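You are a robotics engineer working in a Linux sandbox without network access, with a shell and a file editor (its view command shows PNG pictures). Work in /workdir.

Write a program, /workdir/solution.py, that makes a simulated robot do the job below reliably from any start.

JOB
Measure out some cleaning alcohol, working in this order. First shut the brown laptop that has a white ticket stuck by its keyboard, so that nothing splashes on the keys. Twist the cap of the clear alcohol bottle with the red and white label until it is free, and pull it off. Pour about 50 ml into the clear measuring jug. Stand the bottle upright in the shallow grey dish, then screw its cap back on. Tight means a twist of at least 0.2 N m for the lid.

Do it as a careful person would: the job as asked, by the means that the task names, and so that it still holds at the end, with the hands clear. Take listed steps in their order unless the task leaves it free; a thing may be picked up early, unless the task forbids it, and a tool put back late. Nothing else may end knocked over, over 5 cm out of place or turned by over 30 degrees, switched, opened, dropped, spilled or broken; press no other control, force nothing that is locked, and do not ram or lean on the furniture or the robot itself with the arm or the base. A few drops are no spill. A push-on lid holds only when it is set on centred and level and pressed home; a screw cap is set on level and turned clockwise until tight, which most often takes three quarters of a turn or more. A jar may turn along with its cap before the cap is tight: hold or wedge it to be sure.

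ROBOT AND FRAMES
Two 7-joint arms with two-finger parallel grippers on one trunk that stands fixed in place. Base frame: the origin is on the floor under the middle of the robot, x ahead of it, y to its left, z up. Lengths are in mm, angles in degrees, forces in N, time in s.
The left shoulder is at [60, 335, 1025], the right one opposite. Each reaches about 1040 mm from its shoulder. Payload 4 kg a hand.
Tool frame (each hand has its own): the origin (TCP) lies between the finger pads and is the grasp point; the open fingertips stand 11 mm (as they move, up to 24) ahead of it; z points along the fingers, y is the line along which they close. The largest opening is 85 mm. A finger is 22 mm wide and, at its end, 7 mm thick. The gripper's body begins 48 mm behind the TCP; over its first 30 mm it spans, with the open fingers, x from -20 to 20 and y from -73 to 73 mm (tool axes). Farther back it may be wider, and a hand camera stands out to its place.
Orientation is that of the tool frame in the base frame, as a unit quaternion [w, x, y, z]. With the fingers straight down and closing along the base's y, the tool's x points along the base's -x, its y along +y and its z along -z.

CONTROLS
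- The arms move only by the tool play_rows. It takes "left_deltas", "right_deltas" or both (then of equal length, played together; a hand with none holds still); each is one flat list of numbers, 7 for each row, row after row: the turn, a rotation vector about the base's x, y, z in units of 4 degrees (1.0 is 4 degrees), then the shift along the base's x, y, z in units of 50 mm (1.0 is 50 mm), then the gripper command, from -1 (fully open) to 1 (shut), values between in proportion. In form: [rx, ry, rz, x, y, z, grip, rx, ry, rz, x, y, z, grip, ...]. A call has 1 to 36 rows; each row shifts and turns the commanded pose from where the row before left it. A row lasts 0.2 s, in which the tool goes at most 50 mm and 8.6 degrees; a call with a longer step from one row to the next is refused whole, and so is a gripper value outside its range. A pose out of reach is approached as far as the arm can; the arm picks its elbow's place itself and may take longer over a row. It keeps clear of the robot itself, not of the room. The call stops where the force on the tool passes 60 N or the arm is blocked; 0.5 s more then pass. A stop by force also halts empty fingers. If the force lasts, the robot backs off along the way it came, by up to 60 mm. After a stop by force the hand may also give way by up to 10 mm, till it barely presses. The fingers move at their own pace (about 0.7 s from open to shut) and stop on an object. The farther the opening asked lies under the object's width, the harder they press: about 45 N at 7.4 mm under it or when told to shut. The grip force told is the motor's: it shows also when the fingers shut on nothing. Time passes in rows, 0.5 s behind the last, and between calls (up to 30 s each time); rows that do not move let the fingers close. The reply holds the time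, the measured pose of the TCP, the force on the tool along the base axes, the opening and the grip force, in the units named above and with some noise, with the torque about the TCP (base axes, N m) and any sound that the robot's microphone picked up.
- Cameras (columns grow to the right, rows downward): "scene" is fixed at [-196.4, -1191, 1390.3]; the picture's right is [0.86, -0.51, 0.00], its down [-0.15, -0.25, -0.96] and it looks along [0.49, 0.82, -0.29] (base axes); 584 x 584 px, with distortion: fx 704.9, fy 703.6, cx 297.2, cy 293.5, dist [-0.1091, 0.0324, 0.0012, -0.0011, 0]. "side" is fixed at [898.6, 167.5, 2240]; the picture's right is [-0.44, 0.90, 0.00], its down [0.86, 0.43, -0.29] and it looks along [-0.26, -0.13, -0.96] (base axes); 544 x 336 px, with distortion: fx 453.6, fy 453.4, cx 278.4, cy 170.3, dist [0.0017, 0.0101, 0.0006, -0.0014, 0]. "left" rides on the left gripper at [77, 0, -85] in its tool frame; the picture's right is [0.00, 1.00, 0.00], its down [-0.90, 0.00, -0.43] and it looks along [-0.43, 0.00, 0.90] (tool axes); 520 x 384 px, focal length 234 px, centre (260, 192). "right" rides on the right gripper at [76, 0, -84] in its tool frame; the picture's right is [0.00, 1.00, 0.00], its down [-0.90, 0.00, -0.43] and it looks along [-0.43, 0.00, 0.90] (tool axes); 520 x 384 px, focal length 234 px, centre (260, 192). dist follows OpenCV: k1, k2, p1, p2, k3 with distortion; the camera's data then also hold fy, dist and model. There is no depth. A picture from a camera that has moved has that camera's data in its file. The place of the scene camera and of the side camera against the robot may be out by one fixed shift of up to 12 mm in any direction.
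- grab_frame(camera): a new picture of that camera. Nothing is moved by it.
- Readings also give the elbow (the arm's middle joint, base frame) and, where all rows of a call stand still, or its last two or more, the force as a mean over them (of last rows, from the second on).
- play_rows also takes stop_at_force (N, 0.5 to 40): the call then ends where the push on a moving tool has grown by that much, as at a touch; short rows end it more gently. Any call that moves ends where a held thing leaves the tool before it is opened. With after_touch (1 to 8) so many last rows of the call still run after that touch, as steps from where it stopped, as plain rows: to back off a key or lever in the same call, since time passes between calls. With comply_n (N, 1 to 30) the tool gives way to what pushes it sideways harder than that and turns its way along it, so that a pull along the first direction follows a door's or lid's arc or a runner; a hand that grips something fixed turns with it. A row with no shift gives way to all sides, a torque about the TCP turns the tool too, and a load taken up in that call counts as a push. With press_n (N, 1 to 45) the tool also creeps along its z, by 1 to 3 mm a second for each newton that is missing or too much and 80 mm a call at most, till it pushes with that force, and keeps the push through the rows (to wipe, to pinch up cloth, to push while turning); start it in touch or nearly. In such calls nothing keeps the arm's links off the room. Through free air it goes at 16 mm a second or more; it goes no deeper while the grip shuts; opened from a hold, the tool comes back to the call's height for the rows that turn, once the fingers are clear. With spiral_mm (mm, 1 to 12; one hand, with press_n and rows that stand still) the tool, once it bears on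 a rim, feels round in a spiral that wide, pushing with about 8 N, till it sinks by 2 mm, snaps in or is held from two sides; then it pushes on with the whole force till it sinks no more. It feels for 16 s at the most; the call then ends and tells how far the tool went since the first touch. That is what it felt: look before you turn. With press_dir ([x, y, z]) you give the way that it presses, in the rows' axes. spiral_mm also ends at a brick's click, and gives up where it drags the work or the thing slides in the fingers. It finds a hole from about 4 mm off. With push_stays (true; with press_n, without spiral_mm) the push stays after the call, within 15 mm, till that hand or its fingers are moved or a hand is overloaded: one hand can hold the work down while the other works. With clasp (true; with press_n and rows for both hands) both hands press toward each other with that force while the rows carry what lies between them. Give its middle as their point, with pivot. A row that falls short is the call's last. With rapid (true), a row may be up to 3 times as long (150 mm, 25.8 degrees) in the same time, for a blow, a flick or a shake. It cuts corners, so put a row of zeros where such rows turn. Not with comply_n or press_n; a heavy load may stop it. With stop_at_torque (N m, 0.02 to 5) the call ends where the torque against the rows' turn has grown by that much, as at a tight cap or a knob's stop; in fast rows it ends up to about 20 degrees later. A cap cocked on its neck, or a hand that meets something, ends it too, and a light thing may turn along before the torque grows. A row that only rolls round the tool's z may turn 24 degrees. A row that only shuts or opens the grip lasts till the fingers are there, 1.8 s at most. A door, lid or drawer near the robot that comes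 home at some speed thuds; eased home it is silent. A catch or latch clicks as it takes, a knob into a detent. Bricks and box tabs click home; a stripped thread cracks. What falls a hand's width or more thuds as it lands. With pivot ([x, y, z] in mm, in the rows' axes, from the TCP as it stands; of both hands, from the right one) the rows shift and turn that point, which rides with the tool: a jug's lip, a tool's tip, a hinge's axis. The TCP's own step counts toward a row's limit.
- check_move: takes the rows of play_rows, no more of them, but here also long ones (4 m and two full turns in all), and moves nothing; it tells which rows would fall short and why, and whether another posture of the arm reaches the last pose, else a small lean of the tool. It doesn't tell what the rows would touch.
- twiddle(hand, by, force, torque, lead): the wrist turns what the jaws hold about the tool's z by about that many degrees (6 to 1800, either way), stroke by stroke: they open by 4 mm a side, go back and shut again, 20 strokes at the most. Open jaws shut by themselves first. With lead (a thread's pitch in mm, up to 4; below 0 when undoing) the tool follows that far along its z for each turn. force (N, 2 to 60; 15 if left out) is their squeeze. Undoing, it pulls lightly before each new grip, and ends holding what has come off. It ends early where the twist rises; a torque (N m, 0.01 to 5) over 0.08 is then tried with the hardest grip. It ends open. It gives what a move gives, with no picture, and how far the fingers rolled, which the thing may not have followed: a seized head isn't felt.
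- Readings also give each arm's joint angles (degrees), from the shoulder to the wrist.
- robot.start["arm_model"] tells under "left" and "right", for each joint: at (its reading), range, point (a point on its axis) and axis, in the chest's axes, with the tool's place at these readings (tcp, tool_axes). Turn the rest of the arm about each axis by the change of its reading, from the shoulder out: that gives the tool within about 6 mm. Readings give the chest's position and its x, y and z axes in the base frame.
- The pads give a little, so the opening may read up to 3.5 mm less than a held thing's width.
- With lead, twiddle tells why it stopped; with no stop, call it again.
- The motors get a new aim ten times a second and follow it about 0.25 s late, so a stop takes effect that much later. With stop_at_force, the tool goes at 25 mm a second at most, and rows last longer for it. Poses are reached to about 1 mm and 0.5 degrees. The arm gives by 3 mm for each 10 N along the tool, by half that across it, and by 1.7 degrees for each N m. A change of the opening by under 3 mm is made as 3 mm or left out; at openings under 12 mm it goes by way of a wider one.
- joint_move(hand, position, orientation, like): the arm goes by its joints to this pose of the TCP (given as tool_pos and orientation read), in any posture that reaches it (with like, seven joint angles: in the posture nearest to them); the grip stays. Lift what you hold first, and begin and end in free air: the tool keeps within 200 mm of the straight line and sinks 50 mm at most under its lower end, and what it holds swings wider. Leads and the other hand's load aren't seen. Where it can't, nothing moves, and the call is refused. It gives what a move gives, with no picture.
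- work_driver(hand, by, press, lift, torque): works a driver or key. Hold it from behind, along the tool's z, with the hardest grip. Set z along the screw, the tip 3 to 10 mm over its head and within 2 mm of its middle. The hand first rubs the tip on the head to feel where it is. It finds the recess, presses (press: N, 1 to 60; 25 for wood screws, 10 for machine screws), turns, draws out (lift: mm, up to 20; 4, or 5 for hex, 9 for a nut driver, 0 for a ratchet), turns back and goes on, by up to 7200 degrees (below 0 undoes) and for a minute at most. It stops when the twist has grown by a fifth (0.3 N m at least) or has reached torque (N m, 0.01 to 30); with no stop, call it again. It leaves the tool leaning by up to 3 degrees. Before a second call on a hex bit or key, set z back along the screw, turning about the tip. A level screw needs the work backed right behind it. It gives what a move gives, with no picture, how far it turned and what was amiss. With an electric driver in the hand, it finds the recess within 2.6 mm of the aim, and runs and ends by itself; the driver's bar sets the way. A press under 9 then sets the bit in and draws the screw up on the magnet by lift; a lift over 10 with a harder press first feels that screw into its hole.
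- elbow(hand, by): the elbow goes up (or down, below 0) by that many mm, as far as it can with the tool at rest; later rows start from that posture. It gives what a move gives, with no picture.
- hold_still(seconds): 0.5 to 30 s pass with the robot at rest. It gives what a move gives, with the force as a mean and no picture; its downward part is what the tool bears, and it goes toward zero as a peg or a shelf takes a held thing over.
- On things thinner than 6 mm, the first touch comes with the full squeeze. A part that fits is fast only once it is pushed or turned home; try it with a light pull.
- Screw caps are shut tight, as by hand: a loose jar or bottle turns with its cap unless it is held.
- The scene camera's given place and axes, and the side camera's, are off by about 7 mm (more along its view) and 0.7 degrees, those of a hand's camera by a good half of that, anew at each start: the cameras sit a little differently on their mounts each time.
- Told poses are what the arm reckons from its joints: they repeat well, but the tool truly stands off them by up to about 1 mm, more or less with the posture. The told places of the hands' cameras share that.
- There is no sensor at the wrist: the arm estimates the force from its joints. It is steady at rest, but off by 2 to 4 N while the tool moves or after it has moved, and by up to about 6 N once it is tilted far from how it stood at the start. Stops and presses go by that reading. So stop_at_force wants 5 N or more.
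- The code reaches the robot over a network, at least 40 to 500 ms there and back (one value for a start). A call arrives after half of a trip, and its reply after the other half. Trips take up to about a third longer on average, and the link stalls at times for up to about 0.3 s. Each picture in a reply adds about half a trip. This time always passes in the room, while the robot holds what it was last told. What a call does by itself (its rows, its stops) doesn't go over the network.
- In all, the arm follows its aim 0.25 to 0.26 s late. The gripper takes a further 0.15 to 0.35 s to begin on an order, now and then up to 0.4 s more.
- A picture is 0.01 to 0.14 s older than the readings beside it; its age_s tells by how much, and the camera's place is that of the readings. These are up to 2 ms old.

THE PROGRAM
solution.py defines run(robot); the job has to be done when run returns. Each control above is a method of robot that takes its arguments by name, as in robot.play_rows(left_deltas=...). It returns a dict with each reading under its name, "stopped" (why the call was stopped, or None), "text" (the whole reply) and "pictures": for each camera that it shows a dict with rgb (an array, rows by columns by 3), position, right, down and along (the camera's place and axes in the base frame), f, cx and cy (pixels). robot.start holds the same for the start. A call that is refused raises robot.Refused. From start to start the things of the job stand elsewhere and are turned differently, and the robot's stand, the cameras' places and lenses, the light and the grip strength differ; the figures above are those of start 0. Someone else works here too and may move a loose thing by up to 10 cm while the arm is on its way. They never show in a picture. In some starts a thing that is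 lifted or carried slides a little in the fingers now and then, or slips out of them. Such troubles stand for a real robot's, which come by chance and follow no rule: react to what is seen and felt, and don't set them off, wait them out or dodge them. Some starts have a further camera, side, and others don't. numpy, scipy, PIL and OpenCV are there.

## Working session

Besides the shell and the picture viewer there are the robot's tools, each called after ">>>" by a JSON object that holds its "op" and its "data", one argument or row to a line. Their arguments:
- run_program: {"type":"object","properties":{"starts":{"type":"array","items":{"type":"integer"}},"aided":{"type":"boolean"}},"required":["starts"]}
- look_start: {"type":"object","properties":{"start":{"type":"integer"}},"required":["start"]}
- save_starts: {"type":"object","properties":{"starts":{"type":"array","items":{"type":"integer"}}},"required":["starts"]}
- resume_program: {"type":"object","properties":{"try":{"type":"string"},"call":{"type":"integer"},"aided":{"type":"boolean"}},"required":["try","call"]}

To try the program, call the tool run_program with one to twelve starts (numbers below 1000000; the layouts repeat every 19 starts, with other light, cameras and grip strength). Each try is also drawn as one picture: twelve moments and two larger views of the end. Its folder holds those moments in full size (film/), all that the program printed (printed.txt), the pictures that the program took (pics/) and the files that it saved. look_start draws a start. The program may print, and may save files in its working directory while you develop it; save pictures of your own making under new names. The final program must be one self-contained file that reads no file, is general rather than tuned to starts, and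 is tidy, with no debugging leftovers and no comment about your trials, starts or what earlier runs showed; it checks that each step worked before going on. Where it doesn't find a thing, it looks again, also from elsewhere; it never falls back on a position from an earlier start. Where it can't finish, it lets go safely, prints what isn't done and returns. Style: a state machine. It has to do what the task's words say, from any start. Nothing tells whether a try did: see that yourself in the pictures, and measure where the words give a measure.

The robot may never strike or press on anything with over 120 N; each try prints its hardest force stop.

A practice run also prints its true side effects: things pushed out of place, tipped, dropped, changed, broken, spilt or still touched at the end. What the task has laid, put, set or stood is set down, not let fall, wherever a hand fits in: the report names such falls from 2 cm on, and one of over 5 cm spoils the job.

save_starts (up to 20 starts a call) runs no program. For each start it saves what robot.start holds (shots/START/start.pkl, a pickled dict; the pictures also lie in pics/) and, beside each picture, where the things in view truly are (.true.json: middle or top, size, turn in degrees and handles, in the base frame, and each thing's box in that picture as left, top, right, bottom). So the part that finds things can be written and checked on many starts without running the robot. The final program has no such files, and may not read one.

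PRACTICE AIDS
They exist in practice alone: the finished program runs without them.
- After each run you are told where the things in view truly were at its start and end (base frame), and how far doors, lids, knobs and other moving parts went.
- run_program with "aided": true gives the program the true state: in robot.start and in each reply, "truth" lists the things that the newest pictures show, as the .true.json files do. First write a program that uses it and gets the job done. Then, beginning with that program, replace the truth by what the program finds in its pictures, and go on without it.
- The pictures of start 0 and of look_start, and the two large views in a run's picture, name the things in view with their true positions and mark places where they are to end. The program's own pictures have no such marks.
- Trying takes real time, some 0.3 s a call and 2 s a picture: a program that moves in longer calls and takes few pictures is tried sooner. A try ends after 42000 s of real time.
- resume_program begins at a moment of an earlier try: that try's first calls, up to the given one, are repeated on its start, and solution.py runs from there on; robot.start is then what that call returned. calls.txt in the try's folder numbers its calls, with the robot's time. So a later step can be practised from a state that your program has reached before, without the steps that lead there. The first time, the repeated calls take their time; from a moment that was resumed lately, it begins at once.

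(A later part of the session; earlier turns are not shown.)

>>> {"op": "run_program", "data": {
  "starts": [270,271,272,273,274,275,276,277,278,279,280,281]
}}

```text
start 270: the program ran to its end; ended at 424 s after 222 calls; force stops 0; side effects: none; picture: runs/034_start270/film.png
truly, at the start (base frame, mm): ticketed laptop lid middle [809.0, 194.0, 914.0], turned to 70.0 degrees (shut 0.0, open 112.0); alcohol bottle middle [562.0, -100.0, 844.0], turned -54.0 degrees; measuring jug middle [564.0, -447.0, 832.0], turned -144.0 degrees; parts dish middle [750.0, -170.0, 766.0], turned 90.0 degrees; lid middle [562.0, -100.0, 923.0], turned -54.0 degrees
truly, at the end (base frame, mm): ticketed laptop lid middle [718.0, 192.0, 786.0], turned to -0.0 degrees (shut 0.0, open 112.0); alcohol bottle middle [748.0, -174.0, 848.0], turned -57.0 degrees; measuring jug middle [564.0, -447.0, 832.0], turned -144.0 degrees; parts dish middle [750.0, -170.0, 766.0], turned 90.0 degrees; lid middle [748.0, -174.0, 927.0], turned 26.0 degrees; mains lead middle [902.0, -270.0, 772.0]; charger lead middle [799.0, -350.0, 763.0]; ticketed laptop middle [720.0, 192.0, 770.0], turned -89.0 degrees; loose mains plug middle [1014.0, -291.0, 767.0], turned -33.0 degrees; laptop charger middle [850.0, -450.0, 775.0], turned 0.0 degrees; charger tip middle [989.0, -410.0, 765.0], turned 11.0 degrees
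truly, parts that move: ticketed laptop lid turns from 0 (shut) to 112 (open) degrees: 70 at the start, -0 to 70 on the way, -0 at the end; ticketed laptop power button slides from 0 (shut) to 2 (open) mm: -0 at the start, -0 to -0 on the way, -0 at the end; right desk top drawer slides from 0 (shut) to 430 (open) mm: 0 at the start, 0 to 0 on the way, 0 at the end; right desk second drawer slides from 0 (shut) to 430 (open) mm: 0 at the start, 0 to 0 on the way, 0 at the end
About 49 ml were poured.
The job is done.

start 271: the program ran to its end; ended at 492 s after 226 calls; force stops 0; side effects: none; picture: runs/034_start271/film.png
truly, at the start (base frame, mm): ticketed laptop lid middle [859.0, 244.0, 914.0], turned to 70.0 degrees (shut 0.0, open 112.0); alcohol bottle middle [683.0, -60.0, 844.0], turned 5.0 degrees; measuring jug middle [679.0, -321.0, 832.0], turned -126.0 degrees; parts dish middle [800.0, -120.0, 766.0], turned 90.0 degrees; lid middle [683.0, -60.0, 923.0], turned 4.0 degrees
truly, at the end (base frame, mm): ticketed laptop lid middle [768.0, 242.0, 786.0], turned to -0.0 degrees (shut 0.0, open 112.0); alcohol bottle middle [796.0, -120.0, 848.0], turned 3.0 degrees; measuring jug middle [679.0, -321.0, 832.0], turned -126.0 degrees; parts dish middle [800.0, -120.0, 766.0], turned 90.0 degrees; lid middle [796.0, -120.0, 928.0], turned 111.0 degrees; mains lead middle [952.0, -220.0, 772.0]; charger lead middle [849.0, -300.0, 763.0]; ticketed laptop middle [770.0, 242.0, 770.0], turned -89.0 degrees; loose mains plug middle [1064.0, -241.0, 767.0], turned -33.0 degrees; laptop charger middle [900.0, -400.0, 775.0], turned 0.0 degrees; charger tip middle [1039.0, -360.0, 765.0], turned 11.0 degrees
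truly, parts that move: ticketed laptop lid turns from 0 (shut) to 112 (open) degrees: 70 at the start, -0 to 70 on the way, -0 at the end; ticketed laptop power button slides from 0 (shut) to 2 (open) mm: -0 at the start, -0 to -0 on the way, -0 at the end; right desk top drawer slides from 0 (shut) to 430 (open) mm: 0 at the start, 0 to 0 on the way, 0 at the end; right desk second drawer slides from 0 (shut) to 430 (open) mm: 0 at the start, 0 to 0 on the way, 0 at the end
About 49 ml were poured.
The job is done.

start 272: the program ran to its end; ended at 405 s after 214 calls; force stops 0; side effects: none; picture: runs/034_start272/film.png
truly, at the start (base frame, mm): ticketed laptop lid middle [859.0, 294.0, 914.0], turned to 70.0 degrees (shut 0.0, open 112.0); alcohol bottle middle [546.0, -43.0, 844.0], turned 178.0 degrees; measuring jug middle [722.0, -329.0, 832.0], turned 18.0 degrees; parts dish middle [800.0, -70.0, 766.0], turned 90.0 degrees; lid middle [546.0, -43.0, 923.0], turned 178.0 degrees
truly, at the end (base frame, mm): ticketed laptop lid middle [768.0, 292.0, 786.0], turned to -0.0 degrees (shut 0.0, open 112.0); alcohol bottle middle [797.0, -67.0, 848.0], turned 179.0 degrees; measuring jug middle [722.0, -329.0, 832.0], turned 18.0 degrees; parts dish middle [800.0, -70.0, 766.0], turned 90.0 degrees; lid middle [797.0, -67.0, 928.0], turned -104.0 degrees; mains lead middle [950.0, -171.0, 771.0]; charger lead middle [851.0, -244.0, 763.0]; ticketed laptop middle [770.0, 292.0, 770.0], turned -89.0 degrees; loose mains plug middle [1064.0, -191.0, 767.0], turned -33.0 degrees; laptop charger middle [900.0, -350.0, 775.0], turned 0.0 degrees; charger tip middle [1039.0, -310.0, 765.0], turned 11.0 degrees
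truly, parts that move: ticketed laptop lid turns from 0 (shut) to 112 (open) degrees: 70 at the start, -0 to 70 on the way, -0 at the end; right desk top drawer slides from 0 (shut) to 430 (open) mm: 0 at the start, 0 to 0 on the way, 0 at the end; right desk second drawer slides from 0 (shut) to 430 (open) mm: 0 at the start, 0 to 0 on the way, 0 at the end
About 52 ml were poured.
The job is done.

start 273: the program ran to its end; ended at 421 s after 214 calls; force stops 0; side effects: none; picture: runs/034_start273/film.png
truly, at the start (base frame, mm): ticketed laptop lid middle [859.0, 244.0, 914.0], turned to 70.0 degrees (shut 0.0, open 112.0); alcohol bottle middle [698.0, -58.0, 844.0], turned -165.0 degrees; measuring jug middle [542.0, -159.0, 832.0], turned -105.0 degrees; parts dish middle [800.0, -120.0, 766.0], turned 90.0 degrees
truly, at the end (base frame, mm): ticketed laptop lid middle [768.0, 242.0, 786.0], turned to -0.0 degrees (shut 0.0, open 112.0); alcohol bottle middle [798.0, -125.0, 848.0], turned -147.0 degrees; measuring jug middle [542.0, -159.0, 832.0], turned -105.0 degrees; parts dish middle [800.0, -120.0, 766.0], turned 90.0 degrees; lid middle [798.0, -125.0, 927.0], turned -84.0 degrees; ticketed laptop test button middle [879.0, 91.0, 781.0], slid to -0.0 (shut 0.0, open 2.0); mains lead middle [952.0, -220.0, 772.0]; charger lead middle [849.0, -300.0, 763.0]; ticketed laptop middle [770.0, 242.0, 770.0], turned -89.0 degrees; loose mains plug middle [1064.0, -241.0, 767.0], turned -33.0 degrees; laptop charger middle [900.0, -400.0, 775.0], turned 0.0 degrees; charger tip middle [1039.0, -360.0, 765.0], turned 11.0 degrees
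truly, parts that move: ticketed laptop lid turns from 0 (shut) to 112 (open) degrees: 70 at the start, -0 to 70 on the way, -0 at the end; ticketed laptop power button slides from 0 (shut) to 2 (open) mm: -0 at the start, -0 to -0 on the way, -0 at the end; ticketed laptop test button slides from 0 (shut) to 2 (open) mm: -0 at the start, -0 to -0 on the way, -0 at the end; right desk top drawer slides from 0 (shut) to 430 (open) mm: 0 at the start, 0 to 0 on the way, 0 at the end; right desk second drawer slides from 0 (shut) to 430 (open) mm: 0 at the start, 0 to 0 on the way, 0 at the end
About 52 ml were poured.
The job is done.

start 274: the program ran to its end; ended at 407 s after 216 calls; force stops 0; side effects: none; picture: runs/034_start274/film.png
truly, at the start (base frame, mm): ticketed laptop lid middle [809.0, 344.0, 914.0], turned to 70.0 degrees (shut 0.0, open 112.0); alcohol bottle middle [493.0, 25.0, 844.0], turned 3.0 degrees; measuring jug middle [563.0, -182.0, 832.0], turned 139.0 degrees; parts dish middle [750.0, -20.0, 766.0], turned 90.0 degrees; lid middle [493.0, 25.0, 923.0], turned 3.0 degrees
truly, at the end (base frame, mm): ticketed laptop lid middle [718.0, 342.0, 786.0], turned to -0.0 degrees (shut 0.0, open 112.0); alcohol bottle middle [750.0, -23.0, 848.0], turned 4.0 degrees; measuring jug middle [563.0, -182.0, 832.0], turned 139.0 degrees; parts dish middle [750.0, -20.0, 766.0], turned 90.0 degrees; lid middle [750.0, -23.0, 927.0], turned 85.0 degrees; mains lead middle [902.0, -120.0, 772.0]; charger lead middle [799.0, -200.0, 763.0]; ticketed laptop middle [720.0, 342.0, 770.0], turned -89.0 degrees; loose mains plug middle [1014.0, -141.0, 767.0], turned -33.0 degrees; laptop charger middle [850.0,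 -300.0, 775.0], turned 0.0 degrees; charger tip middle [989.0, -260.0, 765.0], turned 11.0 degrees
truly, parts that move: ticketed laptop lid turns from 0 (shut) to 112 (open) degrees: 70 at the start, -0 to 70 on the way, -0 at the end; ticketed laptop test button slides from 0 (shut) to 2 (open) mm: -0 at the start, -0 to -0 on the way, -0 at the end; right desk top drawer slides from 0 (shut) to 430 (open) mm: 0 at the start, 0 to 0 on the way, 0 at the end; right desk second drawer slides from 0 (shut) to 430 (open) mm: 0 at the start, 0 to 0 on the way, 0 at the end
About 47 ml were poured.
The job is done.

start 275: the program ran to its end; ended at 497 s after 227 calls; force stops 0; side effects: none; picture: runs/034_start275/film.png
truly, at the start (base frame, mm): ticketed laptop lid middle [809.0, 144.0, 914.0], turned to 70.0 degrees (shut 0.0, open 112.0); alcohol bottle middle [650.0, -240.0, 844.0], turned -27.0 degrees; measuring jug middle [554.0, -415.0, 832.0], turned -24.0 degrees; parts dish middle [750.0, -220.0, 766.0], turned 90.0 degrees; lid middle [650.0, -240.0, 923.0], turned -27.0 degrees
truly, at the end (base frame, mm): ticketed laptop lid middle [718.0, 142.0, 786.0], turned to -0.0 degrees (shut 0.0, open 112.0); alcohol bottle middle [748.0, -220.0, 848.0], turned -27.0 degrees; measuring jug middle [554.0, -415.0, 832.0], turned -24.0 degrees; parts dish middle [750.0, -220.0, 766.0], turned 90.0 degrees; lid middle [748.0, -220.0, 927.0], turned 69.0 degrees; mains lead middle [902.0, -320.0, 772.0]; charger lead middle [799.0, -400.0, 763.0]; ticketed laptop middle [720.0, 142.0, 770.0], turned -89.0 degrees; loose mains plug middle [1014.0, -341.0, 767.0], turned -33.0 degrees; laptop charger middle [850.0, -500.0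, 775.0], turned 0.0 degrees; charger tip middle [989.0, -460.0, 765.0], turned 11.0 degrees
truly, parts that move: ticketed laptop lid turns from 0 (shut) to 112 (open) degrees: 70 at the start, -0 to 70 on the way, -0 at the end; ticketed laptop power button slides from 0 (shut) to 2 (open) mm: -0 at the start, -0 to -0 on the way, -0 at the end; ticketed laptop test button slides from 0 (shut) to 2 (open) mm: -0 at the start, -0 to -0 on the way, -0 at the end; right desk top drawer slides from 0 (shut) to 430 (open) mm: 0 at the start, 0 to 0 on the way, 0 at the end; right desk second drawer slides from 0 (shut) to 430 (open) mm: 0 at the start, 0 to 0 on the way, 0 at the end
About 52 ml were poured.
The job is done.

start 276: the program ran to its end; ended at 500 s after 248 calls; force stops 0; side effects: none; picture: runs/034_start276/film.png
truly, at the start (base frame, mm): ticketed laptop lid middle [909.0, 244.0, 914.0], turned to 70.0 degrees (shut 0.0, open 112.0); alcohol bottle middle [579.0, -6.0, 844.0], turned -59.0 degrees; measuring jug middle [797.0, -401.0, 832.0], turned 89.0 degrees; parts dish middle [850.0, -120.0, 766.0], turned 90.0 degrees; lid middle [579.0, -6.0, 923.0], turned -59.0 degrees
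truly, at the end (base frame, mm): ticketed laptop lid middle [818.0, 242.0, 786.0], turned to -0.0 degrees (shut 0.0, open 112.0); alcohol bottle middle [844.0, -120.0, 848.0], turned -58.0 degrees; measuring jug middle [770.0, -374.0, 832.0], turned 88.0 degrees; parts dish middle [850.0, -120.0, 766.0], turned 90.0 degrees; lid middle [844.0, -120.0, 927.0], turned 14.0 degrees; mains lead middle [1001.0, -220.0, 771.0]; charger lead middle [901.0, -297.0, 763.0]; ticketed laptop middle [820.0, 242.0, 770.0], turned -89.0 degrees; loose mains plug middle [1114.0, -241.0, 767.0], turned -33.0 degrees; laptop charger middle [950.0, -400.0, 775.0], turned 0.0 degrees; charger tip middle [1089.0, -360.0, 765.0], turned 11.0 degrees
truly, parts that move: ticketed laptop lid turns from 0 (shut) to 112 (open) degrees: 70 at the start, -0 to 70 on the way, -0 at the end; right desk top drawer slides from 0 (shut) to 430 (open) mm: 0 at the start, 0 to 0 on the way, 0 at the end; right desk second drawer slides from 0 (shut) to 430 (open) mm: 0 at the start, 0 to 0 on the way, 0 at the end
About 53 ml were poured.
The job is done.

start 277: the program ran to its end; ended at 479 s after 224 calls; force stops 0; side effects: none; picture: runs/034_start277/film.png
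truly, at the start (base frame, mm): ticketed laptop lid middle [809.0, 344.0, 914.0], turned to 70.0 degrees (shut 0.0, open 112.0); alcohol bottle middle [558.0, 60.0, 844.0], turned 36.0 degrees; measuring jug middle [516.0, -218.0, 832.0], turned 83.0 degrees; parts dish middle [750.0, -20.0, 766.0], turned 90.0 degrees; lid middle [558.0, 60.0, 923.0], turned 36.0 degrees
truly, at the end (base frame, mm): ticketed laptop lid middle [718.0, 342.0, 786.0], turned to -0.0 degrees (shut 0.0, open 112.0); alcohol bottle middle [749.0, -20.0, 848.0], turned 33.0 degrees; measuring jug middle [516.0, -218.0, 832.0], turned 83.0 degrees; parts dish middle [750.0, -20.0, 766.0], turned 90.0 degrees; lid middle [749.0, -20.0, 927.0], turned 113.0 degrees; mains lead middle [902.0, -120.0, 772.0]; charger lead middle [799.0, -200.0, 763.0]; ticketed laptop middle [720.0, 342.0, 770.0], turned -89.0 degrees; loose mains plug middle [1014.0, -141.0, 767.0], turned -33.0 degrees; laptop charger middle [850.0, -300.0, 775.0], turned 0.0 degrees; charger tip middle [989.0, -260.0, 765.0], turned 11.0 degrees
truly, parts that move: ticketed laptop lid turns from 0 (shut) to 112 (open) degrees: 70 at the start, -0 to 70 on the way, -0 at the end; ticketed laptop test button slides from 0 (shut) to 2 (open) mm: -0 at the start, -0 to -0 on the way, -0 at the end; right desk top drawer slides from 0 (shut) to 430 (open) mm: 0 at the start, 0 to 0 on the way, 0 at the end; right desk second drawer slides from 0 (shut) to 430 (open) mm: 0 at the start, 0 to 0 on the way, 0 at the end
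About 47 ml were poured.
The job is done.

start 278: the program ran to its end; ended at 422 s after 216 calls; force stops 0; side effects: none; picture: runs/034_start278/film.png
truly, at the start (base frame, mm): ticketed laptop lid middle [759.0, 144.0, 914.0], turned to 70.0 degrees (shut 0.0, open 112.0); alcohol bottle middle [566.0, -236.0, 844.0], turned -95.0 degrees; measuring jug middle [548.0, -444.0, 832.0], turned -65.0 degrees; parts dish middle [700.0, -220.0, 766.0], turned 90.0 degrees; lid middle [566.0, -236.0, 923.0], turned -95.0 degrees; computer mouse middle [588.0, 599.0, 777.0], turned -80.0 degrees
truly, at the end (base frame, mm): ticketed laptop lid middle [668.0, 142.0, 786.0], turned to -0.0 degrees (shut 0.0, open 112.0); alcohol bottle middle [695.0, -219.0, 848.0], turned -93.0 degrees; measuring jug middle [548.0, -444.0, 832.0], turned -65.0 degrees; parts dish middle [700.0, -220.0, 766.0], turned 90.0 degrees; lid middle [695.0, -219.0, 927.0], turned -8.0 degrees; mains lead middle [852.0, -320.0, 772.0]; charger lead middle [749.0, -400.0, 763.0]; ticketed laptop middle [670.0, 142.0, 770.0], turned -89.0 degrees; loose mains plug middle [964.0, -341.0, 767.0], turned -33.0 degrees; laptop charger middle [800.0, -500.0, 775.0], turned 0.0 degrees; charger tip middle [939.0, -460.0, 765.0], turned 11.0 degrees
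truly, parts that move: ticketed laptop lid turns from 0 (shut) to 112 (open) degrees: 70 at the start, -0 to 70 on the way, -0 at the end; ticketed laptop power button slides from 0 (shut) to 2 (open) mm: -0 at the start, -0 to -0 on the way, -0 at the end; right desk top drawer slides from 0 (shut) to 430 (open) mm: 0 at the start, 0 to 0 on the way, 0 at the end; right desk second drawer slides from 0 (shut) to 430 (open) mm: 0 at the start, 0 to 0 on the way, 0 at the end
About 53 ml were poured.
The job is done.

start 279: the program ran to its end; ended at 446 s after 216 calls; force stops 0; side effects: none; picture: runs/034_start279/film.png
truly, at the start (base frame, mm): ticketed laptop lid middle [909.0, 194.0, 914.0], turned to 70.0 degrees (shut 0.0, open 112.0); alcohol bottle middle [581.0, -114.0, 844.0], turned 44.0 degrees; measuring jug middle [654.0, -291.0, 832.0], turned -108.0 degrees; parts dish middle [850.0, -170.0, 766.0], turned 90.0 degrees; lid middle [581.0, -114.0, 923.0], turned 44.0 degrees
truly, at the end (base frame, mm): ticketed laptop lid middle [818.0, 192.0, 786.0], turned to -0.0 degrees (shut 0.0, open 112.0); alcohol bottle middle [848.0, -171.0, 848.0], turned 43.0 degrees; measuring jug middle [654.0, -291.0, 832.0], turned -108.0 degrees; parts dish middle [850.0, -170.0, 766.0], turned 90.0 degrees; lid middle [848.0, -171.0, 928.0], turned 122.0 degrees; ticketed laptop test button middle [929.0, 41.0, 781.0], slid to -0.0 (shut 0.0, open 2.0); mains lead middle [1002.0, -270.0, 772.0]; charger lead middle [899.0, -350.0, 763.0]; ticketed laptop middle [820.0, 192.0, 770.0], turned -89.0 degrees; loose mains plug middle [1114.0, -291.0, 767.0], turned -33.0 degrees; laptop charger middle [950.0, -450.0, 775.0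], turned 0.0 degrees; charger tip middle [1089.0, -410.0, 765.0], turned 11.0 degrees
truly, parts that move: ticketed laptop lid turns from 0 (shut) to 112 (open) degrees: 70 at the start, -0 to 70 on the way, -0 at the end; ticketed laptop power button slides from 0 (shut) to 2 (open) mm: -0 at the start, -0 to -0 on the way, -0 at the end; ticketed laptop test button slides from 0 (shut) to 2 (open) mm: -0 at the start, -0 to -0 on the way, -0 at the end; right desk top drawer slides from 0 (shut) to 430 (open) mm: 0 at the start, 0 to 0 on the way, 0 at the end; right desk second drawer slides from 0 (shut) to 430 (open) mm: 0 at the start, 0 to 0 on the way, 0 at the end
About 48 ml were poured.
The job is done.

start 280: the program ran to its end; ended at 463 s after 220 calls; force stops 0; side effects: none; picture: runs/034_start280/film.png
truly, at the start (base frame, mm): ticketed laptop lid middle [709.0, 144.0, 914.0], turned to 70.0 degrees (shut 0.0, open 112.0); alcohol bottle middle [406.0, -120.0, 844.0], turned -68.0 degrees; measuring jug middle [425.0, -446.0, 832.0], turned 63.0 degrees; parts dish middle [650.0, -220.0, 766.0], turned 90.0 degrees; lid middle [406.0, -120.0, 923.0], turned -68.0 degrees; computer mouse middle [538.0, 599.0, 777.0], turned -80.0 degrees
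truly, at the end (base frame, mm): ticketed laptop lid middle [618.0, 142.0, 786.0], turned to -0.0 degrees (shut 0.0, open 112.0); alcohol bottle middle [648.0, -222.0, 848.0], turned -56.0 degrees; measuring jug middle [425.0, -446.0, 832.0], turned 63.0 degrees; parts dish middle [650.0, -220.0, 766.0], turned 90.0 degrees; lid middle [648.0, -222.0, 927.0], turned 24.0 degrees; mains lead middle [802.0, -320.0, 772.0]; charger lead middle [699.0, -400.0, 763.0]; ticketed laptop middle [620.0, 142.0, 770.0], turned -89.0 degrees; loose mains plug middle [914.0, -341.0, 767.0], turned -33.0 degrees; laptop charger middle [750.0, -500.0, 775.0], turned 0.0 degrees; charger tip middle [889.0, -460.0, 765.0], turned 11.0 degrees
truly, parts that move: ticketed laptop lid turns from 0 (shut) to 112 (open) degrees: 70 at the start, -0 to 70 on the way, -0 at the end; right desk top drawer slides from 0 (shut) to 430 (open) mm: 0 at the start, 0 to 0 on the way, 0 at the end; right desk second drawer slides from 0 (shut) to 430 (open) mm: 0 at the start, 0 to 0 on the way, 0 at the end
About 53 ml were poured.
The job is done.

start 281: the program ran to its end; ended at 424 s after 222 calls; force stops 0; side effects: none; picture: runs/034_start281/film.png
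truly, at the start (base frame, mm): ticketed laptop lid middle [759.0, 144.0, 914.0], turned to 70.0 degrees (shut 0.0, open 112.0); alcohol bottle middle [547.0, -258.0, 844.0], turned -148.0 degrees; measuring jug middle [579.0, -457.0, 832.0], turned -16.0 degrees; parts dish middle [700.0, -220.0, 766.0], turned 90.0 degrees; lid middle [547.0, -258.0, 923.0], turned -149.0 degrees; computer mouse middle [588.0, 599.0, 777.0], turned -80.0 degrees
truly, at the end (base frame, mm): ticketed laptop lid middle [668.0, 142.0, 786.0], turned to -0.0 degrees (shut 0.0, open 112.0); alcohol bottle middle [703.0, -222.0, 848.0], turned -148.0 degrees; measuring jug middle [579.0, -457.0, 832.0], turned -16.0 degrees; parts dish middle [700.0, -220.0, 766.0], turned 90.0 degrees; lid middle [703.0, -222.0, 927.0], turned -68.0 degrees; mains lead middle [852.0, -320.0, 772.0]; charger lead middle [749.0, -400.0, 763.0]; ticketed laptop middle [670.0, 142.0, 770.0], turned -89.0 degrees; loose mains plug middle [964.0, -341.0, 767.0], turned -33.0 degrees; laptop charger middle [800.0, -500.0, 775.0], turned 0.0 degrees; charger tip middle [939.0, -460.0, 765.0], turned 11.0 degrees
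truly, parts that move: ticketed laptop lid turns from 0 (shut) to 112 (open) degrees: 70 at the start, -0 to 70 on the way, -0 at the end; ticketed laptop power button slides from 0 (shut) to 2 (open) mm: -0 at the start, -0 to -0 on the way, -0 at the end; ticketed laptop test button slides from 0 (shut) to 2 (open) mm: -0 at the start, -0 to -0 on the way, -0 at the end; right desk top drawer slides from 0 (shut) to 430 (open) mm: 0 at the start, 0 to 0 on the way, 0 at the end; right desk second drawer slides from 0 (shut) to 430 (open) mm: 0 at the start, 0 to 0 on the way, 0 at the end
About 50 ml were poured.
The job is done.
```

```bash
cd /workdir && md5sum solution.py old/final_b.py && for s in 270 271 272 273 274 275 276 277 278 279 280 281; do echo "$s: $(tr '\n' ' ' < runs/034_start$s/printed.txt) | pics $(ls runs/034_start$s/pics | grep -c png)"; done; ls runs/034_start276 runs/034_start276/film; tail -5 runs/034_start276/calls.txt | cut -c1-200
```

```text
7a3d53b862b7d68834973f95b4e507b9  solution.py
7a3d53b862b7d68834973f95b4e507b9  old/final_b.py
270: About 49 ml were poured. The job is done.  | pics 54
271: About 49 ml were poured. The job is done.  | pics 54
272: About 52 ml were poured. The job is done.  | pics 51
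273: About 52 ml were poured. The job is done.  | pics 51
274: About 47 ml were poured. The job is done.  | pics 51
275: About 52 ml were poured. The job is done.  | pics 55
276: About 53 ml were poured. The job is done.  | pics 57
277: About 47 ml were poured. The job is done.  | pics 54
278: About 53 ml were poured. The job is done.  | pics 51
279: About 48 ml were poured. The job is done.  | pics 51
280: About 53 ml were poured. The job is done.  | pics 51
281: About 50 ml were poured. The job is done.  | pics 54
runs/034_start276:
calls.txt
film
film.png
pics
printed.txt
solution.py

runs/034_start276/film:
00_0s.png
01_36s.png
02_75s.png
03_102s.png
04_120s.png
05_155s.png
06_189s.png
07_242s.png
08_294s.png
09_350s.png
10_435s.png
11_500s.png
244 492.9 s play_rows
245 496.0 s play_rows
246 497.2 s hold_still
247 497.3 s grab_frame
248 499.6 s play_rows
```

View /workdir/runs/034_start276/film.png

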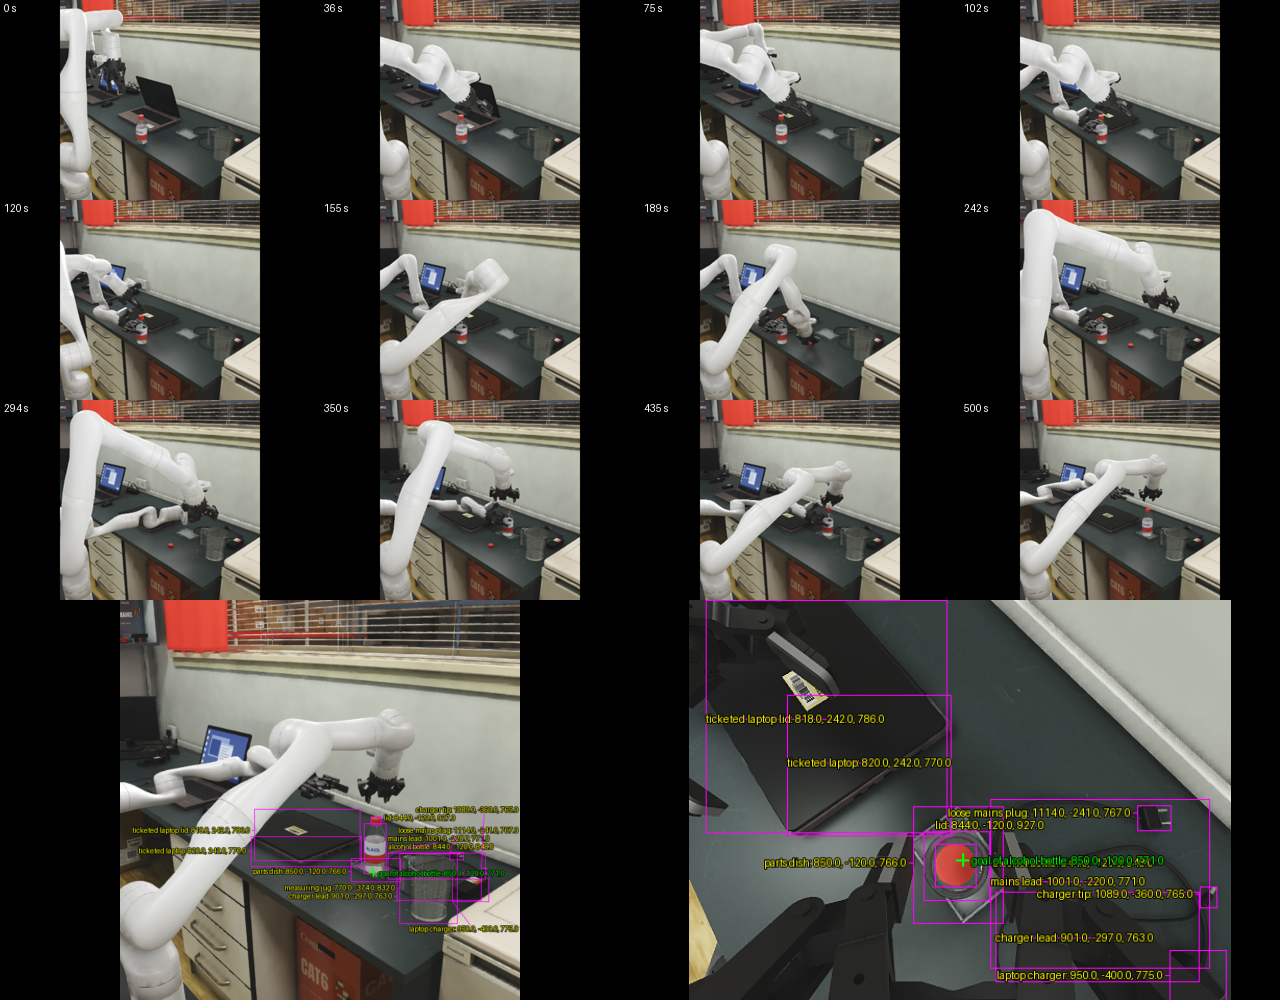

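```bash
cd /workdir && python3 - <<'EOF'
import cv2, glob, numpy as np
tiles=[]
for s in range(270,282):
    f=sorted(glob.glob(f'runs/034_start{s}/film/*.png'))[-1]
    im=cv2.imread(f); h,w=im.shape[:2]
    im=cv2.resize(im[int(h*.3):int(h*.95),int(w*.15):],(400,306),interpolation=cv2.INTER_CUBIC)
    cv2.putText(im,str(s),(5,20),0,0.7,(0,255,255),2); tiles.append(im)
cv2.imwrite('view/ends_034.png',np.vstack([np.hstack(tiles[i:i+4]) for i in (0,4,8)]))
EOF
cat dev/jugpic.py | head -30; ls runs/034_start274/pics | grep png | tr '\n' ' '
```

```text
def _jugpic(self):
    tag=REC[0].tag; REC[0].tag='jugpic'
    jug=self.on_desk(self.things['jug'].origin); nat=azimuth_of(jug-self.right.shoulder)
    obs=np.vstack([bottle_body(self.bottle),bottle_body(Round(self.on_desk(self.things['dish'].origin))),beyond_desk(self.spots),jug_body(self.things['jug'],20)])
    P=[(jug-back*heading(a)+45*UP,tool_axes(a,22)) for a in nat+np.arange(-80,81,10) for back in (130,160)]
    P=[p for p in P if way_down(self.right,p,obs)>12 and self.right.gets_down(p,1100)]
    if P:
        p=min(P,key=lambda p:apart(p[0],jug)+0.3*abs(azimuth_of(p[1][:,2])-nat))
        self.body.asked['right']=85.; self.travel(p); self.body.look('right'); self.rise('right')
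    REC[0].tag=tag
def _wrap(name):
    f=getattr(Job,name)
    def g(self):
        o=f(self)
        if self.lid_shut:
            try: self.park('left'); _jugpic(self)
            except Trouble as e: print('jugpic',e)
        return o
    setattr(Job,name,g)
_wrap('shut_lid'); _wrap('let_go')
000_left.png 000_right.png 000_scene.png 000_side.png 004_left.png 008_right.png 012_right.png 016_right.png 025_left.png 033_left.png 037_left.png 040_left.png 044_left.png 049_left.png 050_left.png 057_right.png 064_left.png 072_left.png 081_left.png 089_left.png 094_right.png 104_right.png 112_right.png 116_left.png 120_left.png 124_left.png 125_right.png 130_left.png 133_left.png 134_right.png 139_left.png 145_left.png 151_right.png 154_left.png 157_right.png 161_left.png 165_left.png 173_right.png 180_left.png 184_left.png 188_right.png 192_left.png 197_left.png 203_left.png 204_left.png 209_right.png 217_left.png 226_left.png 235_left.png 243_left.png 249_left.png 
```

View /workdir/view/ends_034.png

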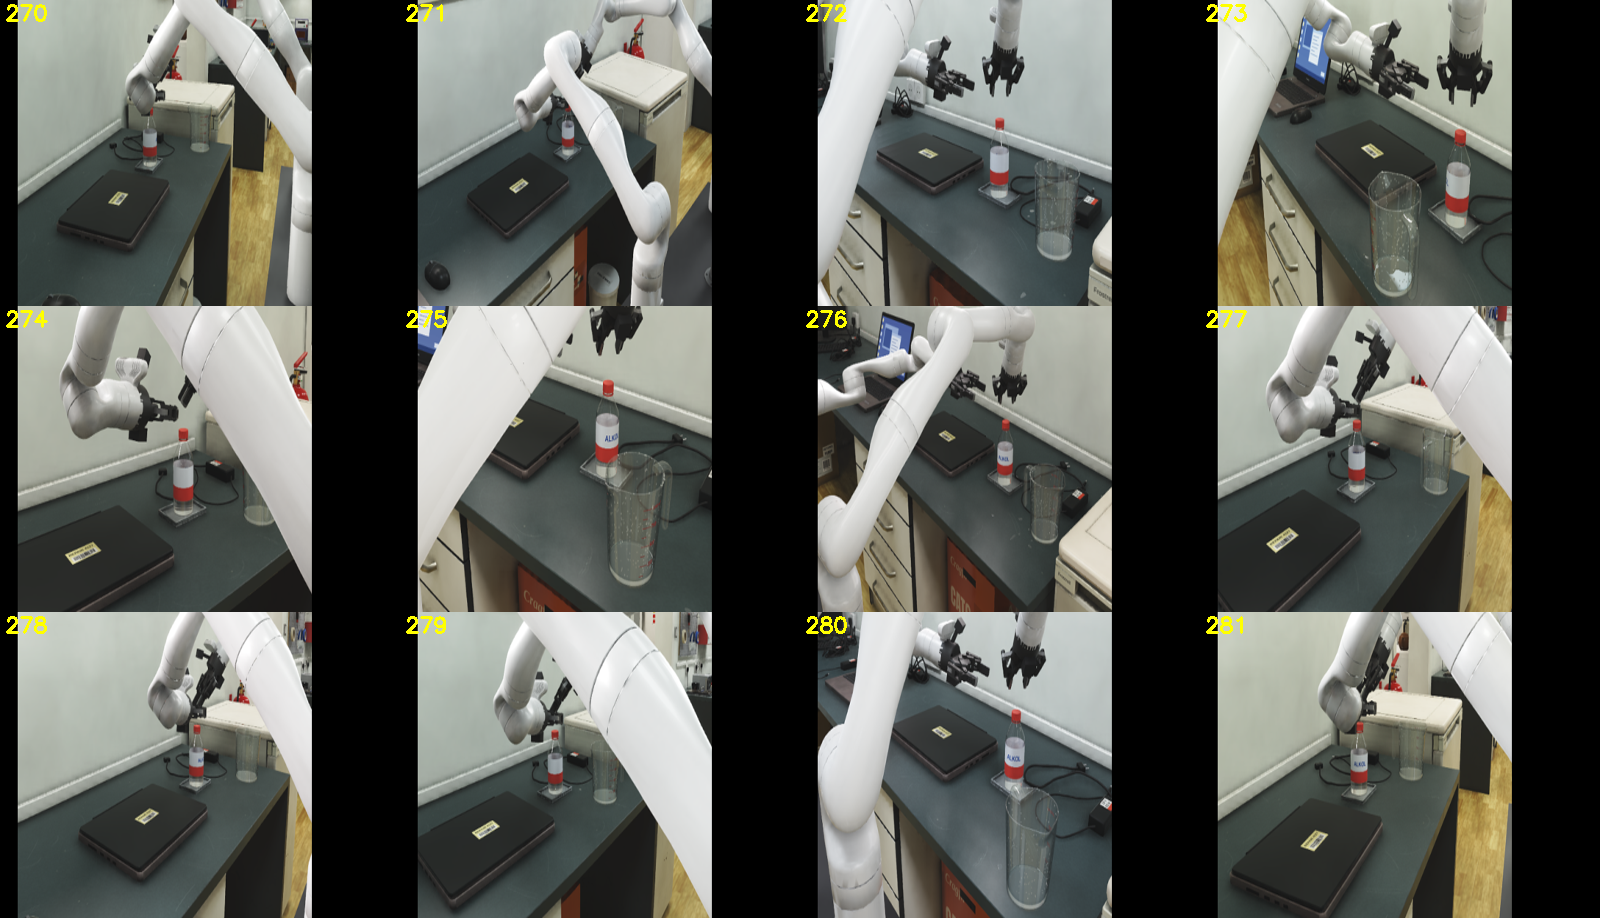

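>>> {"op": "run_program", "data": {
  "starts": [282,283,284,285,286,287,288]
}}

```text
start 282: the program ran to its end; ended at 470 s after 216 calls; force stops 0; side effects: none; picture: runs/035_start282/film.png
truly, at the start (base frame, mm): ticketed laptop lid middle [759.0, 294.0, 914.0], turned to 70.0 degrees (shut 0.0, open 112.0); alcohol bottle middle [461.0, 152.0, 844.0], turned -140.0 degrees; measuring jug middle [574.0, -241.0, 832.0], turned 18.0 degrees; parts dish middle [700.0, -70.0, 766.0], turned 90.0 degrees; lid middle [461.0, 152.0, 923.0], turned -140.0 degrees
truly, at the end (base frame, mm): ticketed laptop lid middle [668.0, 292.0, 786.0], turned to -0.0 degrees (shut 0.0, open 112.0); alcohol bottle middle [704.0, -72.0, 848.0], turned -146.0 degrees; measuring jug middle [574.0, -241.0, 832.0], turned 18.0 degrees; parts dish middle [700.0, -70.0, 766.0], turned 90.0 degrees; lid middle [704.0, -72.0, 927.0], turned -85.0 degrees; mains lead middle [852.0, -170.0, 772.0]; charger lead middle [749.0, -250.0, 763.0]; ticketed laptop middle [670.0, 292.0, 770.0], turned -89.0 degrees; loose mains plug middle [964.0, -191.0, 767.0], turned -33.0 degrees; laptop charger middle [800.0, -350.0, 775.0], turned 0.0 degrees; charger tip middle [939.0, -310.0, 765.0], turned 11.0 degrees
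truly, parts that move: ticketed laptop lid turns from 0 (shut) to 112 (open) degrees: 70 at the start, -0 to 70 on the way, -0 at the end; ticketed laptop power button slides from 0 (shut) to 2 (open) mm: -0 at the start, -0 to -0 on the way, -0 at the end; ticketed laptop test button slides from 0 (shut) to 2 (open) mm: -0 at the start, -0 to -0 on the way, -0 at the end; right desk top drawer slides from 0 (shut) to 430 (open) mm: 0 at the start, 0 to 0 on the way, 0 at the end; right desk second drawer slides from 0 (shut) to 430 (open) mm: 0 at the start, 0 to 0 on the way, 0 at the end
About 50 ml were poured.
The job is done.

start 283: the program ran to its end; ended at 484 s after 232 calls; force stops 0; side effects: none; picture: runs/035_start283/film.png
truly, at the start (base frame, mm): ticketed laptop lid middle [859.0, 194.0, 914.0], turned to 70.0 degrees (shut 0.0, open 112.0); alcohol bottle middle [571.0, -67.0, 844.0], turned -92.0 degrees; measuring jug middle [710.0, -458.0, 832.0], turned -120.0 degrees; parts dish middle [800.0, -170.0, 766.0], turned 90.0 degrees; lid middle [571.0, -67.0, 923.0], turned -92.0 degrees
truly, at the end (base frame, mm): ticketed laptop lid middle [768.0, 192.0, 786.0], turned to -0.0 degrees (shut 0.0, open 112.0); alcohol bottle middle [799.0, -170.0, 848.0], turned -91.0 degrees; measuring jug middle [709.0, -451.0, 832.0], turned -116.0 degrees; parts dish middle [800.0, -170.0, 766.0], turned 90.0 degrees; lid middle [799.0, -170.0, 927.0], turned -13.0 degrees; mains lead middle [951.0, -270.0, 772.0]; charger lead middle [852.0, -346.0, 763.0]; ticketed laptop middle [770.0, 192.0, 770.0], turned -89.0 degrees; loose mains plug middle [1064.0, -291.0, 767.0], turned -33.0 degrees; laptop charger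 middle [900.0, -450.0, 775.0], turned 0.0 degrees; charger tip middle [1039.0, -410.0, 764.0], turned 11.0 degrees
truly, parts that move: ticketed laptop lid turns from 0 (shut) to 112 (open) degrees: 70 at the start, -0 to 70 on the way, -0 at the end; ticketed laptop power button slides from 0 (shut) to 2 (open) mm: -0 at the start, -0 to -0 on the way, -0 at the end; ticketed laptop test button slides from 0 (shut) to 2 (open) mm: -0 at the start, -0 to -0 on the way, -0 at the end; right desk top drawer slides from 0 (shut) to 430 (open) mm: 0 at the start, 0 to 0 on the way, 0 at the end; right desk second drawer slides from 0 (shut) to 430 (open) mm: 0 at the start, 0 to 0 on the way, 0 at the end
About 50 ml were poured.
The job is done.

start 284: the program ran to its end; ended at 452 s after 214 calls; force stops 0; side effects: none; picture: runs/035_start284/film.png
truly, at the start (base frame, mm): ticketed laptop lid middle [809.0, 194.0, 914.0], turned to 70.0 degrees (shut 0.0, open 112.0); alcohol bottle middle [503.0, -83.0, 844.0], turned 134.0 degrees; measuring jug middle [616.0, -449.0, 832.0], turned 113.0 degrees; parts dish middle [750.0, -170.0, 766.0], turned 90.0 degrees; lid middle [503.0, -83.0, 923.0], turned 133.0 degrees
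truly, at the end (base frame, mm): ticketed laptop lid middle [718.0, 192.0, 786.0], turned to -0.0 degrees (shut 0.0, open 112.0); alcohol bottle middle [749.0, -169.0, 848.0], turned 131.0 degrees; measuring jug middle [616.0, -449.0, 832.0], turned 113.0 degrees; parts dish middle [750.0, -170.0, 766.0], turned 90.0 degrees; lid middle [749.0, -169.0, 927.0], turned -154.0 degrees; ticketed laptop test button middle [829.0, 41.0, 781.0], slid to -0.0 (shut 0.0, open 2.0); mains lead middle [902.0, -270.0, 772.0]; charger lead middle [799.0, -350.0, 763.0]; ticketed laptop middle [720.0, 192.0, 770.0], turned -89.0 degrees; loose mains plug middle [1014.0, -291.0, 767.0], turned -33.0 degrees; laptop charger middle [850.0, -450.0, 775.0], turned 0.0 degrees; charger tip middle [989.0, -410.0, 765.0], turned 11.0 degrees
truly, parts that move: ticketed laptop lid turns from 0 (shut) to 112 (open) degrees: 70 at the start, -0 to 70 on the way, -0 at the end; ticketed laptop power button slides from 0 (shut) to 2 (open) mm: -0 at the start, -0 to -0 on the way, -0 at the end; ticketed laptop test button slides from 0 (shut) to 2 (open) mm: -0 at the start, -0 to -0 on the way, -0 at the end; right desk top drawer slides from 0 (shut) to 430 (open) mm: 0 at the start, 0 to 0 on the way, 0 at the end; right desk second drawer slides from 0 (shut) to 430 (open) mm: 0 at the start, 0 to 0 on the way, 0 at the end
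About 52 ml were poured.
The job is done.

start 285: the program ran to its end; ended at 534 s after 257 calls; force stops 0; side effects: none; picture: runs/035_start285/film.png
truly, at the start (base frame, mm): ticketed laptop lid middle [759.0, 244.0, 914.0], turned to 70.0 degrees (shut 0.0, open 112.0); alcohol bottle middle [456.0, 124.0, 844.0], turned 114.0 degrees; measuring jug middle [456.0, -427.0, 832.0], turned -122.0 degrees; parts dish middle [700.0, -120.0, 766.0], turned 90.0 degrees; lid middle [456.0, 124.0, 923.0], turned 114.0 degrees
truly, at the end (base frame, mm): ticketed laptop lid middle [668.0, 242.0, 786.0], turned to -0.0 degrees (shut 0.0, open 112.0); alcohol bottle middle [700.0, -124.0, 848.0], turned 123.0 degrees; measuring jug middle [456.0, -427.0, 832.0], turned -122.0 degrees; parts dish middle [700.0, -120.0, 766.0], turned 90.0 degrees; lid middle [700.0, -124.0, 927.0], turned 177.0 degrees; mains lead middle [852.0, -220.0, 772.0]; charger lead middle [749.0, -300.0, 763.0]; ticketed laptop middle [670.0, 242.0, 770.0], turned -89.0 degrees; laptop charger middle [800.0, -400.0, 775.0], turned 0.0 degrees; loose mains plug middle [964.0, -241.0, 767.0], turned -33.0 degrees; charger tip middle [939.0, -360.0, 765.0], turned 11.0 degrees
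truly, parts that move: ticketed laptop lid turns from 0 (shut) to 112 (open) degrees: 70 at the start, -0 to 70 on the way, -0 at the end; ticketed laptop power button slides from 0 (shut) to 2 (open) mm: -0 at the start, -0 to -0 on the way, -0 at the end; ticketed laptop test button slides from 0 (shut) to 2 (open) mm: -0 at the start, -0 to -0 on the way, -0 at the end; right desk top drawer slides from 0 (shut) to 430 (open) mm: 0 at the start, 0 to 0 on the way, 0 at the end; right desk second drawer slides from 0 (shut) to 430 (open) mm: 0 at the start, 0 to 0 on the way, 0 at the end
put_cap_down: the right hand did not get to its place: stopped in row 3 (right hand): the held thing left the tool; the commanded pose is now the measured one
About 49 ml were poured.
The job is done.

start 286: the program ran to its end; ended at 487 s after 262 calls; force stops 0; side effects: none; picture: runs/035_start286/film.png
truly, at the start (base frame, mm): ticketed laptop lid middle [909.0, 144.0, 914.0], turned to 70.0 degrees (shut 0.0, open 112.0); alcohol bottle middle [686.0, -186.0, 844.0], turned 96.0 degrees; measuring jug middle [603.0, -393.0, 832.0], turned 6.0 degrees; parts dish middle [850.0, -220.0, 766.0], turned 90.0 degrees; lid middle [686.0, -186.0, 923.0], turned 96.0 degrees
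truly, at the end (base frame, mm): ticketed laptop lid middle [818.0, 142.0, 786.0], turned to -0.0 degrees (shut 0.0, open 112.0); alcohol bottle middle [850.0, -221.0, 848.0], turned 119.0 degrees; measuring jug middle [603.0, -393.0, 832.0], turned 6.0 degrees; parts dish middle [850.0, -220.0, 766.0], turned 90.0 degrees; lid middle [850.0, -221.0, 927.0], turned -180.0 degrees; mains lead middle [1002.0, -320.0, 772.0]; ticketed laptop test button middle [929.0, -9.0, 781.0], slid to -0.0 (shut 0.0, open 2.0); charger lead middle [899.0, -400.0, 763.0]; ticketed laptop middle [820.0, 142.0, 770.0], turned -89.0 degrees; loose mains plug middle [1114.0, -341.0, 767.0], turned -33.0 degrees; laptop charger middle [950.0, -500.0, 775.0], turned 0.0 degrees; charger tip middle [1089.0, -460.0, 765.0], turned 11.0 degrees
truly, parts that move: ticketed laptop lid turns from 0 (shut) to 112 (open) degrees: 70 at the start, -0 to 70 on the way, -0 at the end; ticketed laptop power button slides from 0 (shut) to 2 (open) mm: -0 at the start, -0 to -0 on the way, -0 at the end; ticketed laptop test button slides from 0 (shut) to 2 (open) mm: -0 at the start, -0 to -0 on the way, -0 at the end; right desk top drawer slides from 0 (shut) to 430 (open) mm: 0 at the start, 0 to 0 on the way, 0 at the end; right desk second drawer slides from 0 (shut) to 430 (open) mm: 0 at the start, 0 to 0 on the way, 0 at the end
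regrip: the left hand did not get to its place: stopped in row 5 (left hand): the held thing left the tool; the commanded pose is now the measured one
About 48 ml were poured.
The job is done.

start 287: the program ran to its end; ended at 475 s after 224 calls; force stops 0; side effects: none; picture: runs/035_start287/film.png
truly, at the start (base frame, mm): ticketed laptop lid middle [759.0, 194.0, 914.0], turned to 70.0 degrees (shut 0.0, open 112.0); alcohol bottle middle [457.0, 56.0, 844.0], turned 21.0 degrees; measuring jug middle [513.0, -422.0, 832.0], turned -79.0 degrees; parts dish middle [700.0, -170.0, 766.0], turned 90.0 degrees; lid middle [457.0, 56.0, 923.0], turned 21.0 degrees
truly, at the end (base frame, mm): ticketed laptop lid middle [668.0, 192.0, 786.0], turned to -0.0 degrees (shut 0.0, open 112.0); alcohol bottle middle [698.0, -173.0, 848.0], turned 33.0 degrees; measuring jug middle [513.0, -422.0, 832.0], turned -79.0 degrees; parts dish middle [700.0, -170.0, 766.0], turned 90.0 degrees; lid middle [698.0, -173.0, 927.0], turned 79.0 degrees; mains lead middle [852.0, -270.0, 772.0]; charger lead middle [749.0, -350.0, 763.0]; ticketed laptop middle [670.0, 192.0, 770.0], turned -89.0 degrees; loose mains plug middle [964.0, -291.0, 767.0], turned -33.0 degrees; laptop charger middle [800.0, -450.0, 775.0], turned 0.0 degrees; charger tip middle [939.0, -410.0, 765.0], turned 11.0 degrees
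truly, parts that move: ticketed laptop lid turns from 0 (shut) to 112 (open) degrees: 70 at the start, -0 to 70 on the way, -0 at the end; ticketed laptop power button slides from 0 (shut) to 2 (open) mm: -0 at the start, -0 to -0 on the way, -0 at the end; ticketed laptop test button slides from 0 (shut) to 2 (open) mm: -0 at the start, -0 to -0 on the way, -0 at the end; right desk top drawer slides from 0 (shut) to 430 (open) mm: 0 at the start, 0 to 0 on the way, 0 at the end; right desk second drawer slides from 0 (shut) to 430 (open) mm: 0 at the start, 0 to 0 on the way, 0 at the end
About 49 ml were poured.
The job is done.

start 288: the program ran to its end; ended at 426 s after 216 calls; force stops 0; side effects: none; picture: runs/035_start288/film.png
truly, at the start (base frame, mm): ticketed laptop lid middle [809.0, 344.0, 914.0], turned to 70.0 degrees (shut 0.0, open 112.0); alcohol bottle middle [466.0, 130.0, 844.0], turned -39.0 degrees; measuring jug middle [579.0, -268.0, 832.0], turned 47.0 degrees; parts dish middle [750.0, -20.0, 766.0], turned 90.0 degrees; lid middle [466.0, 130.0, 923.0], turned -39.0 degrees
truly, at the end (base frame, mm): ticketed laptop lid middle [718.0, 342.0, 786.0], turned to -0.0 degrees (shut 0.0, open 112.0); alcohol bottle middle [743.0, -20.0, 848.0], turned -42.0 degrees; measuring jug middle [579.0, -268.0, 832.0], turned 47.0 degrees; parts dish middle [750.0, -20.0, 766.0], turned 90.0 degrees; lid middle [743.0, -20.0, 927.0], turned 24.0 degrees; mains lead middle [902.0, -120.0, 772.0]; charger lead middle [799.0, -200.0, 763.0]; ticketed laptop middle [720.0, 342.0, 770.0], turned -89.0 degrees; laptop charger middle [850.0, -300.0, 775.0], turned 0.0 degrees; loose mains plug middle [1014.0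, -141.0, 767.0], turned -33.0 degrees; charger tip middle [989.0, -260.0, 765.0], turned 11.0 degrees
truly, parts that move: ticketed laptop lid turns from 0 (shut) to 112 (open) degrees: 70 at the start, -0 to 70 on the way, -0 at the end; ticketed laptop power button slides from 0 (shut) to 2 (open) mm: -0 at the start, -0 to -0 on the way, -0 at the end; ticketed laptop test button slides from 0 (shut) to 2 (open) mm: -0 at the start, -0 to -0 on the way, -0 at the end; right desk top drawer slides from 0 (shut) to 430 (open) mm: 0 at the start, 0 to 0 on the way, 0 at the end; right desk second drawer slides from 0 (shut) to 430 (open) mm: 0 at the start, 0 to 0 on the way, 0 at the end
About 52 ml were poured.
The job is done.
```

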